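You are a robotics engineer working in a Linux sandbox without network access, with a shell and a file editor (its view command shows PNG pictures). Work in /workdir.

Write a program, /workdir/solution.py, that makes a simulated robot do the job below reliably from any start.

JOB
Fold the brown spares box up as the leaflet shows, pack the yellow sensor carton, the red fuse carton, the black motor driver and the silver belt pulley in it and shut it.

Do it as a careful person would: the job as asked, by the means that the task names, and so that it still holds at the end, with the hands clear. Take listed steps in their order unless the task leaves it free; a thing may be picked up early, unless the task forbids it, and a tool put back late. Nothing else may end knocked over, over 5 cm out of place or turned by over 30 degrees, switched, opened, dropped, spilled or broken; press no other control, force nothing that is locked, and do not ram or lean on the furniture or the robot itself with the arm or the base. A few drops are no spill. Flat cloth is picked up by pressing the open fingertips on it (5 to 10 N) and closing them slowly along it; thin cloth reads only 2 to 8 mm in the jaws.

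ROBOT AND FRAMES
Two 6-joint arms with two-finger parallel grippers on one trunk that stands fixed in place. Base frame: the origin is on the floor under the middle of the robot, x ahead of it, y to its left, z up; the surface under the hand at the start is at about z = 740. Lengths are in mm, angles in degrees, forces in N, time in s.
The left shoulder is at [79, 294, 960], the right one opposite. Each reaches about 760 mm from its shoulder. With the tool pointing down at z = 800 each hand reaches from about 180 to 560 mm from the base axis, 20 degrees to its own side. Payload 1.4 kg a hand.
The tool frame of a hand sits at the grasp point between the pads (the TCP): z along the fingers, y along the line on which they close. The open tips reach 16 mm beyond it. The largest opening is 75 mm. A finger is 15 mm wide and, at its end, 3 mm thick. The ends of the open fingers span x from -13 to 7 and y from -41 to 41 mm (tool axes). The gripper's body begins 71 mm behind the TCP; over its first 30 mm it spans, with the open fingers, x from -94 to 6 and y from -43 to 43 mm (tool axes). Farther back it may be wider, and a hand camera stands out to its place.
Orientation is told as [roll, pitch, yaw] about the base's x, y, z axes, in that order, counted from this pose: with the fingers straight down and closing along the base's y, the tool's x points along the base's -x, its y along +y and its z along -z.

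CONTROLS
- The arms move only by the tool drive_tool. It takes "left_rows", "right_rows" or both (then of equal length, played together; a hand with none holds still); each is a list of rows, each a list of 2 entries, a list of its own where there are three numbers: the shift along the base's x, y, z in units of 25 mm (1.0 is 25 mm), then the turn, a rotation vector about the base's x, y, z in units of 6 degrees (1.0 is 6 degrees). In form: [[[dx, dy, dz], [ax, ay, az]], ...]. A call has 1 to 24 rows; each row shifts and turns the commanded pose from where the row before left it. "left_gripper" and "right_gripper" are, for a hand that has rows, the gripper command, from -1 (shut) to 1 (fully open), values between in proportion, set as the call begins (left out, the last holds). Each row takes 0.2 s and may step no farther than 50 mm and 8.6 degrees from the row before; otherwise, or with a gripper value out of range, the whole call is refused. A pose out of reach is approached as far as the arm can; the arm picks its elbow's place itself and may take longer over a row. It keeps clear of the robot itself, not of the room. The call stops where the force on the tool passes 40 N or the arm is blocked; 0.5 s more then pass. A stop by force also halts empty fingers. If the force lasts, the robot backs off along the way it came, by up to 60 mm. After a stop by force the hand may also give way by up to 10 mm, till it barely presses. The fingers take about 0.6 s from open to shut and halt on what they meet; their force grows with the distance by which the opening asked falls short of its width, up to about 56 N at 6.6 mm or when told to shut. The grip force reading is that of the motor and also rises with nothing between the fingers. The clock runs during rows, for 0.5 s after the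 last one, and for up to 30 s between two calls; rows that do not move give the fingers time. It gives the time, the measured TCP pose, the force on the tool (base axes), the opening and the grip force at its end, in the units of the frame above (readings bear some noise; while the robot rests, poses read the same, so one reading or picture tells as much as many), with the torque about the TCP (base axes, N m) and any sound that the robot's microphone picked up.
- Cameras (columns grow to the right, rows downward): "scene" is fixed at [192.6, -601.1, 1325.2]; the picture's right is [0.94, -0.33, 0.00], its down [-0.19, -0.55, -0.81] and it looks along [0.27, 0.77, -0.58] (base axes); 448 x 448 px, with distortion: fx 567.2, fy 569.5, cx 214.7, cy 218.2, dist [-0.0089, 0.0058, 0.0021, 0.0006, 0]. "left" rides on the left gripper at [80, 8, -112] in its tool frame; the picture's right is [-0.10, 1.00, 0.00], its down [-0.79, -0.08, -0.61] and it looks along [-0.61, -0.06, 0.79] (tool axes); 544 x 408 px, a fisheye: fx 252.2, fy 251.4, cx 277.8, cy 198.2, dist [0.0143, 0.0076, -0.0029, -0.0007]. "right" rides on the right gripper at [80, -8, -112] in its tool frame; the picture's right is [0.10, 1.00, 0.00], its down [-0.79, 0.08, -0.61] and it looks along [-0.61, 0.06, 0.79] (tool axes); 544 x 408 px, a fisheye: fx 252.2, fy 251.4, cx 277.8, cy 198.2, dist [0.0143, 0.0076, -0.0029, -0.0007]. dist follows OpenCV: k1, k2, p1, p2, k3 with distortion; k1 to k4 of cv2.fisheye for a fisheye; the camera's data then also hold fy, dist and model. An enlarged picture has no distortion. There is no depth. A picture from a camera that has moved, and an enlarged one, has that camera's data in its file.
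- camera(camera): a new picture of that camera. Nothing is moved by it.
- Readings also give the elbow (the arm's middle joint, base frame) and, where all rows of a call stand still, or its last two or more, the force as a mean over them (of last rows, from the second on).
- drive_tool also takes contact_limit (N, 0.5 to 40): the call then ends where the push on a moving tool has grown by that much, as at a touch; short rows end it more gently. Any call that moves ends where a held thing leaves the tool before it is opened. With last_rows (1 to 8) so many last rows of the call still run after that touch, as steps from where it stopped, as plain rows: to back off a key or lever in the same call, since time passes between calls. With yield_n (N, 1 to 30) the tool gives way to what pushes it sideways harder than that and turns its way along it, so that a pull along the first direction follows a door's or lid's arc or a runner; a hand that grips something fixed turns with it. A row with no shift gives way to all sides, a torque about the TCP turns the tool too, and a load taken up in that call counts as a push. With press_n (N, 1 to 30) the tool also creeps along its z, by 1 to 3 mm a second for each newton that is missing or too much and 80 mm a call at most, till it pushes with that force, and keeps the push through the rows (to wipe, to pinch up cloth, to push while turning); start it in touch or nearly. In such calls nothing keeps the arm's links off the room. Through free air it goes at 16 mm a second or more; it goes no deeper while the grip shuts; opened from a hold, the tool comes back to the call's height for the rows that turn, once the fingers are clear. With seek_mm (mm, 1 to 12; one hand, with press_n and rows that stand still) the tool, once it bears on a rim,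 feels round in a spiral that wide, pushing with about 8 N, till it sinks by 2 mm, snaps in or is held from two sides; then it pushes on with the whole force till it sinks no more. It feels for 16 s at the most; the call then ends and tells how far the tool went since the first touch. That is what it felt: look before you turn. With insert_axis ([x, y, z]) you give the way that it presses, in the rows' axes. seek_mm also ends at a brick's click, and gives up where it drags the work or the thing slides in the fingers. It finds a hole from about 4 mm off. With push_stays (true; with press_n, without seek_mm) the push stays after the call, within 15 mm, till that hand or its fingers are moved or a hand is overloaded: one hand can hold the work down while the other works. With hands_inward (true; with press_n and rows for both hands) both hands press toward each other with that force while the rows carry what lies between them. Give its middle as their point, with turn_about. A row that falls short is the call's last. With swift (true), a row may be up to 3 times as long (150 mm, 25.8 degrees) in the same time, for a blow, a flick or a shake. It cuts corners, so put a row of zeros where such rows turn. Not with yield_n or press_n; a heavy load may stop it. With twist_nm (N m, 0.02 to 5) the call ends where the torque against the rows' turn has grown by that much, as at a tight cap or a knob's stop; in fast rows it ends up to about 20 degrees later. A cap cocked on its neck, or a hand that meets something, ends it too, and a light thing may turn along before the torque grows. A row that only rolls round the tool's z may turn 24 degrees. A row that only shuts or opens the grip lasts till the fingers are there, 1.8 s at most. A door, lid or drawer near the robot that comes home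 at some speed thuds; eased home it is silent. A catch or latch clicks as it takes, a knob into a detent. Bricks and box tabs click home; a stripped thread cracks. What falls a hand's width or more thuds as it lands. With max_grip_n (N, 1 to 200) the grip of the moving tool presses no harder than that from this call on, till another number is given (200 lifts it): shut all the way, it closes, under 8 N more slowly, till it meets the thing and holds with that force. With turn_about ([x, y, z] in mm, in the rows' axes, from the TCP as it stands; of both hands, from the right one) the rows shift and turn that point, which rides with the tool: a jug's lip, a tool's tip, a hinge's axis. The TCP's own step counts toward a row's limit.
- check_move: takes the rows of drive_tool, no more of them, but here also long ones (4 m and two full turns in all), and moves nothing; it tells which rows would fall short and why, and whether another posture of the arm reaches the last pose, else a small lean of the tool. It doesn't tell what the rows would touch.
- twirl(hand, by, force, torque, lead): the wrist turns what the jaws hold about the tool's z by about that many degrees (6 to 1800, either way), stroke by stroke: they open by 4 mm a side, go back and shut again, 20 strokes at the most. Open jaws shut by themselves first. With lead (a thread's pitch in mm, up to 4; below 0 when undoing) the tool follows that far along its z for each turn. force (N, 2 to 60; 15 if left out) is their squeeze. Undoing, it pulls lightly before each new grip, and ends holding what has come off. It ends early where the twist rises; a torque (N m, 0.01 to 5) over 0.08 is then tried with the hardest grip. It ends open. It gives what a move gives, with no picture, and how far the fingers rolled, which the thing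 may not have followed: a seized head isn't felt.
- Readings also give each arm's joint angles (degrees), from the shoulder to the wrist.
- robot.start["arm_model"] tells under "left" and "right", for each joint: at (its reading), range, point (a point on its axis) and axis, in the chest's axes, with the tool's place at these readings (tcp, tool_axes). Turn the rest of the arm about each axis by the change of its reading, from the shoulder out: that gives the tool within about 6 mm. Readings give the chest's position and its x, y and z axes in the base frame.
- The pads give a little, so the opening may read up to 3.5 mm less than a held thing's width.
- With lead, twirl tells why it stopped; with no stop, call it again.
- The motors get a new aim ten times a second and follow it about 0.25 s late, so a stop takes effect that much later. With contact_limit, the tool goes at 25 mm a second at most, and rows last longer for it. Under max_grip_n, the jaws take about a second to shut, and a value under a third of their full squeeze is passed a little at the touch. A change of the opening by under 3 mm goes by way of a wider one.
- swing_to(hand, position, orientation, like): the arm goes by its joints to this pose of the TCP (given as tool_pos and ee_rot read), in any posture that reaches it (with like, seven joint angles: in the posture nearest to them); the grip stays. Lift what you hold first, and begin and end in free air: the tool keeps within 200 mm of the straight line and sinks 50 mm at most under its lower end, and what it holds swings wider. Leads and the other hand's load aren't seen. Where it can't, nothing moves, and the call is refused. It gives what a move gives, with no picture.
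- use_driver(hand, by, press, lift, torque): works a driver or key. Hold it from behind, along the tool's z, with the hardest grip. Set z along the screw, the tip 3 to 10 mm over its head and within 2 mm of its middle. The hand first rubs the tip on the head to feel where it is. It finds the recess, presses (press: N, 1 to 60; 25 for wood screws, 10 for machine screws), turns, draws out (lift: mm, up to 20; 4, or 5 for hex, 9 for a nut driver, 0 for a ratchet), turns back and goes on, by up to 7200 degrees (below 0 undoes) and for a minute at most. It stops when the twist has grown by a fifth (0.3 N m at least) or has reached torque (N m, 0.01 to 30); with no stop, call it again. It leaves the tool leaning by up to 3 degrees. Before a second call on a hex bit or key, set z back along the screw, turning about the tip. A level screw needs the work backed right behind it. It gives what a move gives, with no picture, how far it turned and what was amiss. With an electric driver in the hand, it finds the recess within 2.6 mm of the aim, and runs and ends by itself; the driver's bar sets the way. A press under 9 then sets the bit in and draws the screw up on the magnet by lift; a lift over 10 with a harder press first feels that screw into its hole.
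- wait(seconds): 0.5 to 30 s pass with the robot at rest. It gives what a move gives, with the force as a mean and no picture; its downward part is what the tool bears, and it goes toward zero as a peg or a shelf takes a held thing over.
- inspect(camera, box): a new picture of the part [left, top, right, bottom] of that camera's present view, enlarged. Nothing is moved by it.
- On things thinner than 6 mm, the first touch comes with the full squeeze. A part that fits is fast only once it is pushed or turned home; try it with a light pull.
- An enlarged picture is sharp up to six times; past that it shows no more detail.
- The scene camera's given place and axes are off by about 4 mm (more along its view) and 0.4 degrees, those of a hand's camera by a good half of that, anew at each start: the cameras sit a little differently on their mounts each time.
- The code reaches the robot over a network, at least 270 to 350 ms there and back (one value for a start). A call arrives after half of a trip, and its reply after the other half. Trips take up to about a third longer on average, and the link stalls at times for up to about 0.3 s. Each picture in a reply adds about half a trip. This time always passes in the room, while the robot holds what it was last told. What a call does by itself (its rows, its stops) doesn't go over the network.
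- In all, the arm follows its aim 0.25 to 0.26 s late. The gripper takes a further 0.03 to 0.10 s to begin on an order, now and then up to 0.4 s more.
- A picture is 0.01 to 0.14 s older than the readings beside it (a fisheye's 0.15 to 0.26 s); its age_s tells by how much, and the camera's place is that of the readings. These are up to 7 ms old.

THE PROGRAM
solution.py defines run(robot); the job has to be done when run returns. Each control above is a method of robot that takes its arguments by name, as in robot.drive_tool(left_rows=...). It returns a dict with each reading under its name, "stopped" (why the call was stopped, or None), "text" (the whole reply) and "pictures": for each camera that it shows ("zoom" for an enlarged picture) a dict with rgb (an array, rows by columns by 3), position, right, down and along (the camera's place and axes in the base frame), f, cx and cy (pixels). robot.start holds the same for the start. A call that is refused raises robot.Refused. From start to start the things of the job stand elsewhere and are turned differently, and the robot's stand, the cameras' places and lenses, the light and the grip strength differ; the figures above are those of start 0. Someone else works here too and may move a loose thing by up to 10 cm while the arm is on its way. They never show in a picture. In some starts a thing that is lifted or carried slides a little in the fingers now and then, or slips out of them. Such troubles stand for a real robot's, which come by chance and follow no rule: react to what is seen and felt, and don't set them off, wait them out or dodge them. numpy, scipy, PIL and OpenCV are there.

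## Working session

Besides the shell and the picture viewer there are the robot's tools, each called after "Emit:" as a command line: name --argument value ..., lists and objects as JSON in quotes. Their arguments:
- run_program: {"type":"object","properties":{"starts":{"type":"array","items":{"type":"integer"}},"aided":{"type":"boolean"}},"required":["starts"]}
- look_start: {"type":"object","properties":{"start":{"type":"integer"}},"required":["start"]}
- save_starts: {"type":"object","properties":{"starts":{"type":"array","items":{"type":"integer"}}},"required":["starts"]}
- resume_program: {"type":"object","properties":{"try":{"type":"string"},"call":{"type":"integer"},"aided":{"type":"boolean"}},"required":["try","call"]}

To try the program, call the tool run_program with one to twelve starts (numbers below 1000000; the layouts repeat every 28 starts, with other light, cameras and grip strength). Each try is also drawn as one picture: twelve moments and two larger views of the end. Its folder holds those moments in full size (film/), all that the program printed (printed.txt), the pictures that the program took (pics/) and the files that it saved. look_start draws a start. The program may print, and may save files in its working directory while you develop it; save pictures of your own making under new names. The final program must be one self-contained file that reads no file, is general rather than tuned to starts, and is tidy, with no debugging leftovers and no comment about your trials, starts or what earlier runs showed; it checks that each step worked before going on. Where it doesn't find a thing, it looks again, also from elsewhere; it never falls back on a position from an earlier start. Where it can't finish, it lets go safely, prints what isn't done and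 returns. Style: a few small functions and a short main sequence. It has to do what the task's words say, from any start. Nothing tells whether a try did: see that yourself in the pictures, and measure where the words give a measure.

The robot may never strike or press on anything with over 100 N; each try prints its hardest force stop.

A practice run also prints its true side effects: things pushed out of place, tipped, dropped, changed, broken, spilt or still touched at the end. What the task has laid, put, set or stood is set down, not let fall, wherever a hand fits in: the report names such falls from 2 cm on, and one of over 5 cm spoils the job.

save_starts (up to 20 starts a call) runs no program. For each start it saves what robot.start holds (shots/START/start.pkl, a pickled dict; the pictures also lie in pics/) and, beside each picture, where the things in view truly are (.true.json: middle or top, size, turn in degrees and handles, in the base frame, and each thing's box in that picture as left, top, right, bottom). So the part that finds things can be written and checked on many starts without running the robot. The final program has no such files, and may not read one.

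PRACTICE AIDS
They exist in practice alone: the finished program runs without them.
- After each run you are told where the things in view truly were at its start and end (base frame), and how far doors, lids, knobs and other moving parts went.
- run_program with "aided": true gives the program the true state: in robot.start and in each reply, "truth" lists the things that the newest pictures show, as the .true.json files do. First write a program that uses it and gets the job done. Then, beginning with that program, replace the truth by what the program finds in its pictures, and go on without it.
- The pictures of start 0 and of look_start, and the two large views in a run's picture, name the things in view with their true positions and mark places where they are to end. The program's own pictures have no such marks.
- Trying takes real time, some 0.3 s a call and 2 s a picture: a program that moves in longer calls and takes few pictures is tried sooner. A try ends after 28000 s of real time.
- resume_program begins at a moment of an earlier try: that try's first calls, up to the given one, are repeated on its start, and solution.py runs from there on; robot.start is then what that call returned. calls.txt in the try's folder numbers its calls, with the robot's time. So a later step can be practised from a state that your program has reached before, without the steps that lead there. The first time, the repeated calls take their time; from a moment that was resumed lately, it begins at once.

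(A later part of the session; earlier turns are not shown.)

```bash
cd /workdir; head -24 runs/097_start67/log.txt | cut -c1-200; sed -n '/^def drag_path/,/^# ------.*the job/p' src/h_main.py; sed -n '1,18p' src/h_main.py
```

```text
 L1 l 220 (261,213,51)
 L2 r 206 (267,209,52)
t7 l(440,220,140)e(0,-2,0) r(440,-140,140)e(-2,-1,0) (253,208,741,53,0) yel(332,390,750,-52,0) red(440,315,750,-149,0) bla(533,214,749,132,0) sil(583,93,750,-177,0)
 L3 l 152 (263,207,53)
 L4 r 128 (265,205,53)
  W yel(344,392,126) red(447,316,32) bla(536,214,141) sil(588,98,-11)
KEEP s call 7
STEP 0 far side wall up
t12 l(0,155,115)e(-1,0,-1) r(0,-155,115)e(-2,-1,-1) 
 L5 l 240 (263,209,53)
 L6 r 247 (262,210,54)
  W sil(590,101,-24)
TROUBLE the right hand cannot reach [452.  37. 848.] []
PRINT Trouble: the right hand cannot reach [452.  37. 848.]
t15 l(356,290,127)e(0,-1,0) 
t16 r(355,-28,125)e(1,0,0) 
t18 
t20 l(356,290,157)e(-2,0,-1) 
t22 r(355,-28,155)e(-1,-1,-3) 
t25 l(310,320,130)e(0,0,1) 
t29 r(310,-320,130)e(0,-1,1) 
t33 
 L7 l 219 (262,209,53)
 L8 r 231 (261,207,54)
def drag_path(cell, table, hand, poses):
    """The path over the table of the handiest spot that lies flat, as the box goes through some poses."""
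    paths = [np.array([laid([u, v, CARD], pose) - TABLE * UP for pose in poses])
             for panel, u, v in DRAG_SPOTS[hand] if all(cell.angle(name) < 15 for name in lineage(panel))]
    if not paths:
        raise Trouble("no part of the box lies flat")
    return max(paths, key=lambda path: min(path[:, 0].min(), 235) + 5 * min(read(table.room, path).min(), 8))


def slide(cell, table, target):
    """Drags the card to a pose under two fingertips."""
    paths = {hand: drag_path(cell, table, hand, np.linspace(cell.state[POSE], target, 7)) for hand in HANDS}
    down = {hand: press_ways(paths[hand][0], abreast(hand, 10), 8) for hand in HANDS}
    cell.move(down, dict.fromkeys(HANDS, 0), frame=BASE_FRAME)
    along, up = {}, {}
    for hand, (*_, press) in down.items():
        path = paths[hand] - (cell.miss(hand, press, BASE_FRAME)[2] + 1) * UP
        along[hand] = [press._replace(point=b, force=press.force + 3.6 * (b - a) / (np.linalg.norm(b - a) + 0.5), pace=20)
                       for a, b in zip(path[[0, *range(6)]], path)]
        up[hand] = [press._replace(point=path[-1]), Way(path[-1], press.axes, CORNER), Way(path[-1] + 75 * UP, press.axes, CORNER)]
    cell.move(along, frame=BASE_FRAME)
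    cell.move(up, frame=BASE_FRAME)
    cell.forget(POSE, target, [15, 15, 5])


def make_room(cell, table, stage):
    """Lays aside the parts that are in a stage's way, and slides the box to where both hands can work round it."""
    fixed = set()
    for _ in range(10):
        stand_by(cell)
        table.watch([cell.look("left", leeway=8), cell.look("right")])
        target = work_pose(cell, table, stage)
        to_zone = distances(covered(swept(cell, stage, target)))
        in_way = [name for name in table.parts.keys() - fixed
                  if read(to_zone, table.footprint(name)).min() < 10 and not is_inside(cell, table, name, 95)]
        if in_way:
            zone = covered(np.vstack([swept(cell, s, work_pose(cell, table, s)) for s in STAGES]))
            fixed.update(name for name in sorted(in_way) if not park(cell, table, name, zone))
        elif np.array_equal(target, cell.state[POSE]):
            return
        else:
            slide(cell, table, target)


# ---------------------------------------------------------------------------- the job


# ---------------------------------------------------------------------------- making room

# Where the box is best worked on (x, y, yaw), how far off that will do, and where fingers must find the mat
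Stage = namedtuple("Stage", "ideal leeway landings")
FOR_FAR_SIDE = Stage((375, 65, 0), (9, 30, 5), [(151, 10, 0), (-44, -26, 0)])
FOR_WALLS = Stage((398, 45, 0), (6, 24, 4), [(-151, -10, 0), (0, 199, 0), (0, -170, 0)])
FOR_FLAPS = Stage((402, 100, 0), (11, 30, 5), [(139, -215, 0), (-139, -215, 0), (0, -328, 0)])
FOR_LID = Stage((386, 35, 0), (16, 24, 5), [(-80, 70, 0), (-80, -70, 0)])
WHILE_PACKING = FOR_LID._replace(leeway=(30, 50, 10))
STAGES = FOR_FAR_SIDE, FOR_WALLS, FOR_FLAPS, FOR_LID
DRAG_SPOTS = {"left": [("inner wall", 0, 160), ("inner wall", 60, 160), ("far front ear", 110, 100), ("floor", 0, 35)],
              "right": [("flap", 0, -290), ("flap", 50, -285), ("far wing", 100, -220), ("lid", 0, -215),
                        ("lid", 45, -165), ("back wall", 0, -105)]}


def box_outline(cell):
```

View /workdir/runs/097_start67/film.png

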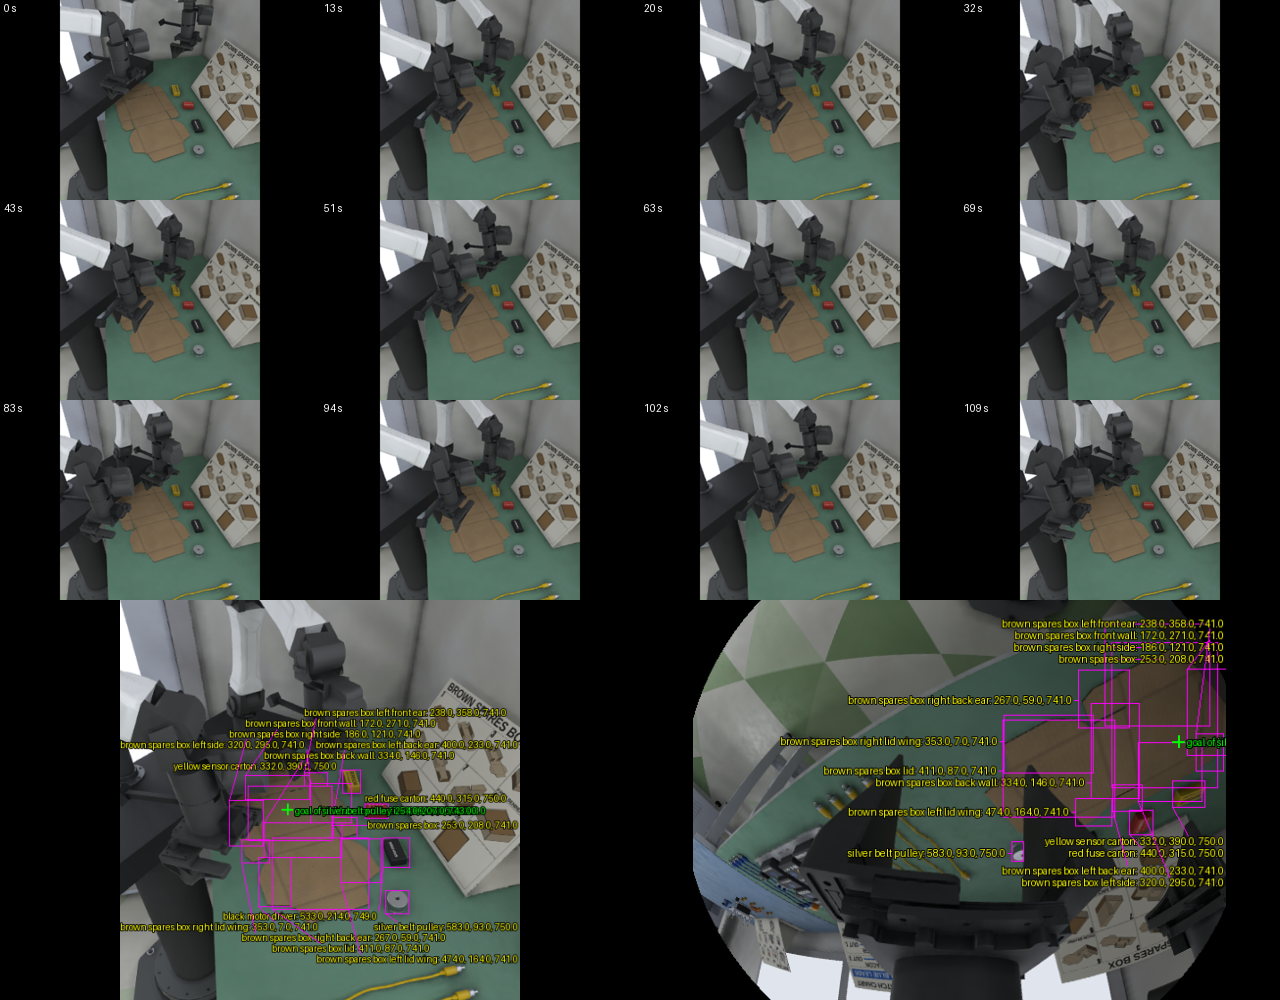

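```bash
cd /workdir && cat build.sh && wc -l src/*.py && cat src/h_main.py
```

```text
#!/bin/bash
cat /workdir/src/[a-z]_*.py > /workdir/dev/core.py
  127 src/a_geometry.py
  113 src/b_camera.py
  147 src/c_arm.py
  289 src/d_cell.py
  412 src/e_fold.py
  330 src/f_parts.py
  115 src/g_lid.py
  203 src/h_main.py
 1736 total


# ---------------------------------------------------------------------------- making room

# Where the box is best worked on (x, y, yaw), how far off that will do, and where fingers must find the mat
Stage = namedtuple("Stage", "ideal leeway landings")
FOR_FAR_SIDE = Stage((375, 65, 0), (9, 30, 5), [(151, 10, 0), (-44, -26, 0)])
FOR_WALLS = Stage((398, 45, 0), (6, 24, 4), [(-151, -10, 0), (0, 199, 0), (0, -170, 0)])
FOR_FLAPS = Stage((402, 100, 0), (11, 30, 5), [(139, -215, 0), (-139, -215, 0), (0, -328, 0)])
FOR_LID = Stage((386, 35, 0), (16, 24, 5), [(-80, 70, 0), (-80, -70, 0)])
WHILE_PACKING = FOR_LID._replace(leeway=(30, 50, 10))
STAGES = FOR_FAR_SIDE, FOR_WALLS, FOR_FLAPS, FOR_LID
DRAG_SPOTS = {"left": [("inner wall", 0, 160), ("inner wall", 60, 160), ("far front ear", 110, 100), ("floor", 0, 35)],
              "right": [("flap", 0, -290), ("flap", 50, -285), ("far wing", 100, -220), ("lid", 0, -215),
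                        ("lid", 45, -165), ("back wall", 0, -105)]}


def box_outline(cell):
    """The card's rim as it is folded now, in the box frame."""
    turns, shifts = folded(cell.state[ANGLES])
    return np.einsum("nij,nj->ni", turns[CONTOUR[2]], CONTOUR[0]) + shifts[CONTOUR[2]]


def work_pose(cell, table, stage):
    """The best pose of the box for a stage; its present one if that is nearly as good."""
    outline = box_outline(cell)

    def cost(pose):
        cramped = np.r_[16 - read(table.room, laid(stage.landings, pose)), 16 - read(table.to_fixtures, laid(outline, pose)).min()]
        return np.square(np.r_[(pose - stage.ideal) / stage.leeway, np.maximum(cramped, 0) / 4]).sum()

    poses = [stage.ideal + np.array([x, y, 0]) * stage.leeway for x in np.arange(-2, 2.1, 0.5) for y in np.arange(-2, 2.1, 0.2)]
    best, now = min(poses, key=cost), cell.state[POSE]
    return best if cost(now) > cost(best) + 2 else now


def swept(cell, stage, target):
    """Points that the card and the fingers come to while the box goes to a pose and is worked on there."""
    card = [laid(box_outline(cell), pose) for pose in np.linspace(cell.state[POSE], target, 5)[1:]]
    return np.vstack([*card, laid(np.multiply(stage.landings, 1.06), target)])


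def drag_path(cell, table, hand, poses):
    """The path over the table of the handiest spot that lies flat, as the box goes through some poses."""
    paths = [np.array([laid([u, v, CARD], pose) - TABLE * UP for pose in poses])
             for panel, u, v in DRAG_SPOTS[hand] if all(cell.angle(name) < 15 for name in lineage(panel))]
    if not paths:
        raise Trouble("no part of the box lies flat")
    return max(paths, key=lambda path: min(path[:, 0].min(), 235) + 5 * min(read(table.room, path).min(), 8))


def slide(cell, table, target):
    """Drags the card to a pose under two fingertips."""
    paths = {hand: drag_path(cell, table, hand, np.linspace(cell.state[POSE], target, 7)) for hand in HANDS}
    down = {hand: press_ways(paths[hand][0], abreast(hand, 10), 8) for hand in HANDS}
    cell.move(down, dict.fromkeys(HANDS, 0), frame=BASE_FRAME)
    along, up = {}, {}
    for hand, (*_, press) in down.items():
        path = paths[hand] - (cell.miss(hand, press, BASE_FRAME)[2] + 1) * UP
        along[hand] = [press._replace(point=b, force=press.force + 3.6 * (b - a) / (np.linalg.norm(b - a) + 0.5), pace=20)
                       for a, b in zip(path[[0, *range(6)]], path)]
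        up[hand] = [press._replace(point=path[-1]), Way(path[-1], press.axes, CORNER), Way(path[-1] + 75 * UP, press.axes, CORNER)]
    cell.move(along, frame=BASE_FRAME)
    cell.move(up, frame=BASE_FRAME)
    cell.forget(POSE, target, [15, 15, 5])


def make_room(cell, table, stage):
    """Lays aside the parts that are in a stage's way, and slides the box to where both hands can work round it."""
    fixed = set()
    for _ in range(10):
        stand_by(cell)
        table.watch([cell.look("left", leeway=8), cell.look("right")])
        target = work_pose(cell, table, stage)
        to_zone = distances(covered(swept(cell, stage, target)))
        in_way = [name for name in table.parts.keys() - fixed
                  if read(to_zone, table.footprint(name)).min() < 10 and not is_inside(cell, table, name, 95)]
        if in_way:
            zone = covered(np.vstack([swept(cell, s, work_pose(cell, table, s)) for s in STAGES]))
            fixed.update(name for name in sorted(in_way) if not park(cell, table, name, zone))
        elif np.array_equal(target, cell.state[POSE]):
            return
        else:
            slide(cell, table, target)


# ---------------------------------------------------------------------------- the job

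def go_home(cell):
    pending = set(HANDS)
    for hand in HANDS * 2:
        with suppress(cell.robot.Refused):
            if hand in pending:
                cell.swing(hand, (320, 30 + 160 * OWN_SIDE[hand], 170), stance(180 - 10 * OWN_SIDE[hand]))
                pending.remove(hand)


def survey(cell):
    """Finds the blank, the parts and the free mat."""
    go_home(cell)
    views = [cell.find_blank("left"), cell.look("right")]
    for hand, way in LOOKOUTS[4:]:
        if not any(view.agreeing for view in views):
            cell.move({hand: [way], OTHER[hand]: [aside(OTHER[hand])]}, hold=2, frame=BASE_FRAME)
            views.append(cell.find_blank(hand))
    if not any(view.agreeing for view in views):
        raise Trouble("the blank is not to be seen")
    cell.move({hand: [Way((440, 40 + 180 * OWN_SIDE[hand], 140), stance(180, 25))] for hand in HANDS}, hold=2, frame=BASE_FRAME)
    return Table(cell, views + [cell.look(hand) for hand in HANDS])


def nudge(cell, hand, shifts, force=0):
    """Moves a hand slowly by the first of some shifts that it can make."""
    for shift in shifts:
        place, axes, _ = cell.arms[hand].goal
        with suppress(Trouble):
            return cell.move({hand: [Way(place - BASE_FRAME[0] + shift, axes, (0, 0, 0), -force * UP, 10)]}, hold=2, frame=BASE_FRAME)


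def rise(cell, hand):
    """Takes a hand straight up, or back along its fingers, till it is above the box; returns whether it is."""
    for _ in range(3):
        way_up = max(105 - cell.tip(hand)[2], 30)
        nudge(cell, hand, [way_up * UP, -way_up * cell.arms[hand].goal[1][:, 2]])
        if cell.tip(hand)[2] > 85:
            return True
        cell.resume(hand)
    return False


def put_back(cell):
    """Returns the carried part to where it was taken up, or else lowers it where it is."""
    grasp, pose = cell.carried
    with suppress(Trouble):
        if rise(cell, grasp.hand):
            cell.move({grasp.hand: [grasp.over(pose, CARRYING_HEIGHT)]}, frame=BASE_FRAME)
            set_down(cell, grasp, pose)
    if cell.carried:
        cell.resume(grasp.hand)
        nudge(cell, grasp.hand, [(8 - cell.tip(grasp.hand, GRIP)[2]) * UP], force=2)
    cell.carried = None


def let_go(cell):
    """Eases off, puts back what is carried, opens the fingers and takes both hands up and clear."""
    for hand in HANDS:
        cell.resume(hand, cell.arms[hand].command)
        nudge(cell, hand, [np.zeros(3)])
    if cell.carried:
        put_back(cell)
    with suppress(Trouble):
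        cell.move({}, {hand: min(cell.gap(hand) + 14, 75) for hand in HANDS}, hold=3, max_grip_n=200)
    for hand in [hand for hand in HANDS if rise(cell, hand)]:
        with suppress(Trouble):
            cell.move({hand: [aside(hand)]}, frame=BASE_FRAME)
    go_home(cell)
    with suppress(Trouble):
        cell.move({}, dict.fromkeys(HANDS, 75), hold=3)


def attempt(cell, step, *args, room=None):
    """Does a step, after making room for it; after trouble it lets go, looks at the box and tries again."""
    for tries_left in range(3, -1, -1):
        try:
            if room:
                make_room(cell, *room)
            return step(cell, *args)
        except (Trouble, cell.robot.Refused) as trouble:
            print("Trouble:", trouble)
            let_go(cell)
            if not tries_left:
                raise
            for hand in HANDS:
                cell.look(hand, leeway=15)


def job(table):
    """The steps in the leaflet's order: what each achieves, where the box lies for it, and how it is done."""
    return [("far side wall up", FOR_FAR_SIDE, raise_side, 1),
            ("near side wall up", FOR_WALLS, raise_side, -1),
            ("front ears in", FOR_WALLS, turn_ears_in, "front"),
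            ("back ears in", FOR_WALLS, turn_ears_in, "back"),
            ("front wall rolled over", FOR_WALLS, raise_front),
            ("near wing up", FOR_FLAPS, raise_wing, -1),
            ("far wing up", FOR_FLAPS, raise_wing, 1),
            ("flap up", FOR_FLAPS, raise_flap),
            *[(name + " packed", WHILE_PACKING if k else FOR_LID, pack, table, name) for k, name in enumerate(PARTS)],
            ("parts checked", WHILE_PACKING, check_packing, table),
            ("lid shut", None, shut_lid)]


def run(robot):
    cell, steps = Cell(robot), job(None)
    try:
        table = attempt(cell, survey)
        steps = job(table)
        while steps:
            _, stage, *step = steps[0]
            attempt(cell, *step, room=stage and (table, stage))
            print("Done:", steps.pop(0)[0])
        stand_by(cell)
    except (Trouble, robot.Refused):
        print("Not done:", ", ".join(step[0] for step in steps))
```

```bash
cd /workdir && cat src/a_geometry.py src/b_camera.py
```

```text
"""Folds the spares box as its leaflet shows, packs the four parts in it and shuts it.

Lengths are in mm, angles in degrees, forces in N.  The box frame has its origin on the mat under
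the middle of the box's floor, u toward the far side wall, v toward the front wall and z up.
"""
import re
from collections import namedtuple
from contextlib import suppress
from copy import copy

import cv2
import numpy as np

RAD = np.pi / 180
TABLE = 740.0
CARD = 3.0
WALL = 54   # height of the folded box
HANDS = ("left", "right")
U, V, UP = np.eye(3)
DOWNWARD = np.diag([-1.0, 1.0, -1.0])


class Trouble(Exception):
    """A step did not go as planned."""


def turn(vector):
    """Rotation matrix of a rotation vector."""
    return cv2.Rodrigues(np.asarray(vector, float) * RAD)[0]


def turn_of(matrix):
    """Rotation vector of a rotation matrix."""
    return cv2.Rodrigues(matrix)[0].ravel() / RAD


def unit(vector):
    return vector / (np.linalg.norm(vector, axis=-1, keepdims=True) + 1e-12)


def skew(vector):
    return np.cross(np.eye(3), vector)


def stance(azimuth, pitch=0.0, roll=0.0):
    """Tool axes with the camera toward azimuth, leaning that way by pitch and to its right by roll."""
    return turn(UP * azimuth) @ turn(U * roll) @ turn(V * pitch) @ np.diag([1.0, -1.0, -1.0])


# ---------------------------------------------------------------------------- the blank

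Panel = namedtuple("Panel", "parent hinge outward outline")


def blank_panels():
    """The panels of the flat blank, parents first; outlines run anticlockwise."""
    def symmetric(half):
        return half + [(-u, v) for u, v in half[::-1]]

    inner = [(80.8, 134.3), (77.2, 182), (64, 182), (61.5, 185), (30.5, 185), (28, 182)]
    panels = {
        "floor": Panel(None, 0, U, symmetric([(84, -76.6), (84, 76.7)])),
        "front wall": Panel("floor", 76.7, V, symmetric([(85, 76.7), (85, 127.5)])),
        "wall top": Panel("front wall", 127.5, V, symmetric([(81, 127.5), (81, 134.3)])),
        "inner wall": Panel("wall top", 134.3, V, symmetric(inner)),
        "back wall": Panel("floor", 76.6, -V, symmetric([(83.4, -127.4), (83.4, -76.6)])),
        "lid": Panel("back wall", 127.4, -V, symmetric([(79.5, -270), (79.5, -127.4)])),
        "flap": Panel("lid", 270, -V, symmetric([(62.2, -311.2), (74, -270)])),
    }
    for end, sign in (("far", 1), ("near", -1)):
        def mirrored(*points):
            return [(sign * u, v) for u, v in points][::sign]

        side = end + " side"
        panels[side] = Panel("floor", 84, sign * U, mirrored((84, -73), (134.5, -73), (134.5, 73), (84, 73)))
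        panels[end + " front ear"] = Panel(
            side, 73.2, V, mirrored((87, 73.2), (132.3, 73.2), (132.3, 112), (121.7, 132), (87, 132)))
        panels[end + " back ear"] = Panel(
            side, 73.2, -V, mirrored((87.3, -130.7), (122, -130.7), (132.3, -111), (132.3, -73.2), (87.3, -73.2)))
        panels[end + " wing"] = Panel("lid", 79, sign * U, mirrored(
            (79, -263), (121.9, -245), (121.7, -179.5), (113, -162.3), (104.6, -149.6), (95.6, -139.8),
            (87.9, -134.6), (79, -133)))
    return panels


PANELS = blank_panels()
NAMES = list(PANELS)


def lineage(name):
    return [] if name is None else [name] + lineage(PANELS[name].parent)


CARRIED_BY = np.array([[crease in lineage(name) for crease in NAMES] for name in NAMES])
HINGES = np.array([p.outward * p.hinge + UP * CARD / 2 for p in PANELS.values()])
HINGE_AXES = np.array([np.cross(p.outward, UP) for p in PANELS.values()])


def folded(angles):
    """Turn and shift that take each panel from the flat blank to its place at these crease angles."""
    turns, shifts = [np.eye(3)], [np.zeros(3)]
    for k, name in enumerate(NAMES[1:], 1):
        parent = NAMES.index(PANELS[name].parent)
        turns.append(turns[parent] @ turn(HINGE_AXES[k] * angles[k]))
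        shifts.append(shifts[parent] + (turns[parent] - turns[k]) @ HINGES[k])
    return np.array(turns), np.array(shifts)


def outline_points(step, corners):
    """Points along the panels' rims in the card's mid-plane, their outward normals and their panels."""
    points, normals, owners = [], [], []
    for k, panel in enumerate(PANELS.values()):
        ring = np.c_[panel.outline, np.full(len(panel.outline), CARD / 2)]
        for a, b in zip(ring, np.roll(ring, -1, 0)):
            length, along = np.linalg.norm(b - a), unit(b - a)
            if corners:
                places = np.arange(0, length, step)
            else:
                places = np.linspace(2.5, length - 2.5, int(length / step)) if length > 8 else []
            points += [a + along * s for s in places]
            normals += [np.cross(along, UP)] * len(places)
            owners += [k] * len(places)
    return np.array(points), np.array(normals), np.array(owners)


RIM = outline_points(4, corners=False)
CONTOUR = outline_points(16, corners=True)


# ---------------------------------------------------------------------------- pictures

MAT_HUE = np.array([-0.28, -0.15])
CARD_HUE = np.array([0.185, -0.27])
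MOUNTS = {"left": (np.array([79.51, 7.66, -111.65]), turn([-28.43, -31.36, 91.76])),
          "right": (np.array([79.13, -7.76, -111.92]), turn([-30.57, -27.71, 81.09]))}


def sample(image, pixels, mode=cv2.INTER_LINEAR):
    pixels = pixels.astype("f4")
    return cv2.remap(image, pixels[..., 0], pixels[..., 1], mode)


def peak(values, places, half_width):
    """Place and height of each row's highest peak, between samples."""
    rows, best = np.arange(len(values)), values.argmax(1)
    near = np.clip(best[:, None] + np.arange(-half_width, half_width + 1), 0, values.shape[1] - 1)
    weights = np.maximum(values[rows[:, None], near], 0) ** 2 + 1e-12
    return (places[near] * weights).sum(1) / weights.sum(1), values[rows, best]


def robust_step(slopes, gaps, scale, stiffness, pull, looseness=1.0):
    """Step that closes the gaps, outliers aside, against a spring; also the stiffness after it."""
    step = np.zeros(slopes.shape[1])
    for _ in range(5):
        weights = 1 / (scale ** 2 + (gaps - slopes @ step) ** 2) / looseness
        total = stiffness + slopes.T @ (slopes * weights[:, None])
        step = np.linalg.solve(total, slopes.T @ (weights * gaps) + stiffness @ pull)
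    return step, total


class View:
    """A hand camera's picture, with its colour cast taken out by the mat's green."""

    def __init__(self, picture, cast=None):
        self.lens = picture
        self.rgb = cv2.GaussianBlur(picture["rgb"].astype("f4"), (0, 0), 0.7) + 3
        hue = np.log(self.rgb[..., [0, 2]] / self.rgb[..., [1]])
        lit = self.rgb.max(-1) > 22
        if cast is None:
            green = lit & (np.linalg.norm(hue - MAT_HUE, axis=-1) < 0.17)
            cast = np.median(hue[green], axis=0) - MAT_HUE if green.sum() > 2000 else np.zeros(2)
        self.cast, self.hue = cast, (hue - cast).astype("f4")
        self.red = np.where(lit, self.hue[..., 0], 0).astype("f4")
        self.mat = lit & (np.linalg.norm(self.hue - MAT_HUE, axis=-1) < 0.15)
        self.card = lit & (np.linalg.norm(self.hue - CARD_HUE - [0.06, -0.08], axis=-1) < 0.22)
        self.tone = (self.card.astype("f4") - self.mat)[::2, ::2].copy()
        self.place = self.axes = None

    def pixels(self, points):
        """Where points show in the fisheye picture."""
        local = (points - self.place) @ self.axes
        off_axis = np.hypot(local[..., 0], local[..., 1]) + 1e-9
        angle = np.minimum(np.arctan2(off_axis, local[..., 2]), 1.7)
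        bent = angle * np.polyval([*self.lens["dist"][::-1], 1], angle ** 2) / off_axis
        return local[..., :2] * bent[..., None] * [self.lens["f"], self.lens["fy"]] + [self.lens["cx"], self.lens["cy"]]

    def across(self, points, normals, tangents):
        """Pixels of rim points, the rim's normals there and how far a shift of a point moves it along them."""
        pixels = self.pixels(points)
        slopes = np.stack([self.pixels(points + 0.1 * axis) - pixels for axis in np.eye(3)], -1) / 0.1
        outward = unit(np.einsum("nij,nj->ni", slopes, tangents)) @ [[0, 1], [-1, 0]]
        outward *= np.sign(np.einsum("ni,nij,nj->n", outward, slopes, normals))[:, None]
        return pixels, outward, np.einsum("ni,nij->nj", outward, slopes)

    def shape(self, points, owners):
        """Half-size mask of the outlines through these points."""
        mask = np.zeros(self.tone.shape, "u1")
        pixels = np.round(self.pixels(points) * 8).astype("i4")
        for outline in np.split(pixels, np.flatnonzero(np.diff(owners)) + 1):
            cv2.fillPoly(mask, [outline], 1, shift=4)
        return mask

    def contrast(self, pixels, outward):
        """How clear an edge of card runs near each pixel, from 0 to 1."""
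        line = pixels[:, None] + outward[:, None] * np.arange(-5, 6)[:, None]
        shade, card = np.log(sample(self.rgb, line) + 1), sample(self.card.astype("f4"), line)
        steps = np.linalg.norm(shade[:, 2:] - shade[:, :-2], axis=-1) * card[:, :-2] * (1 - np.abs(np.arange(-4, 5)) / 12)
        return np.clip(steps.max(1) / 0.15 - 0.3, 0, 1)

    def card_edges(self, pixels, outward, reach):
        """How far out from each pixel the card gives way to the mat, and whether it does."""
        steps = np.arange(-reach - 3, reach + 3.01, 0.5)
        red = sample(self.red, pixels[:, None] + outward[:, None] * steps[:, None])
        drop = (red[:, 5:-7] - red[:, 7:-5]) * ((red[:, :-12] > 0.07) & (red[:, :-12] < 0.6) & (red[:, 12:] < -0.14))
        gaps, height = peak(drop, steps[6:-6], 2)
        return gaps, height > 0.04


def camera_mount(hand, view):
    """The camera's true place and axes on the tool, from the outline of the open fingers."""
    depth = 13.5 - 6 * np.arange(10)
    outer = np.c_[np.full(10, 6.6), [40.27, 41.38, 42.43, 43.48, 44.58, 46.69, 49.17, 51.72, 54.18, 56.7], depth]
    inner = np.r_[[[4.1, 37.7, 15.5], [0.1, 37.67, 15.5], [-3.9, 37.7, 15.5]],
                  np.c_[-7.4 - 4.5 * np.arange(7), [37.83, 37.65, 37.48, 37.61, 37.75, 37.96, 38.1], depth[:7]]]
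    finger = (np.r_[outer, inner, [[6.0, 38.8, 15.5]]], np.array([V] * 10 + [-V] * 10 + [U]),
              np.r_[np.gradient(outer, axis=0), np.gradient(inner, axis=0), [V]])
    points, normals, tangents = (np.r_[part, part * [1, -1, 1]] for part in finger)
    place, axes = MOUNTS[hand]
    change = np.zeros(6)
    for reach in (12, 8, 5, 3, 2, 2):
        view.place, view.axes = place + change[:3], turn(change[3:]) @ axes
        pixels, outward, slopes = view.across(points, normals, tangents)
        steps = np.arange(-reach - 1, reach + 1.01, 0.25)
        rgb = sample(view.rgb, pixels[:, None] + outward[:, None] * steps[:, None], cv2.INTER_CUBIC)
        grey = (np.ptp(rgb[:, :-8], axis=-1) < 25) & (rgb[:, :-8].max(-1) < 110)
        brighter = rgb[:, 6:-2].max(-1) > rgb[:, 2:-6].max(-1)
        gaps, _ = peak(np.linalg.norm(rgb[:, 6:-2] - rgb[:, 2:-6], axis=-1) * brighter * (grey + 0.2), steps[4:-4], 4)
        slopes = -np.c_[slopes, np.cross(points - view.place, slopes) * RAD]
        change += robust_step(slopes, gaps, max(0.5, reach / 6), np.diag([0.25] * 3 + [16.0] * 3), -change)[0]
    return change
```

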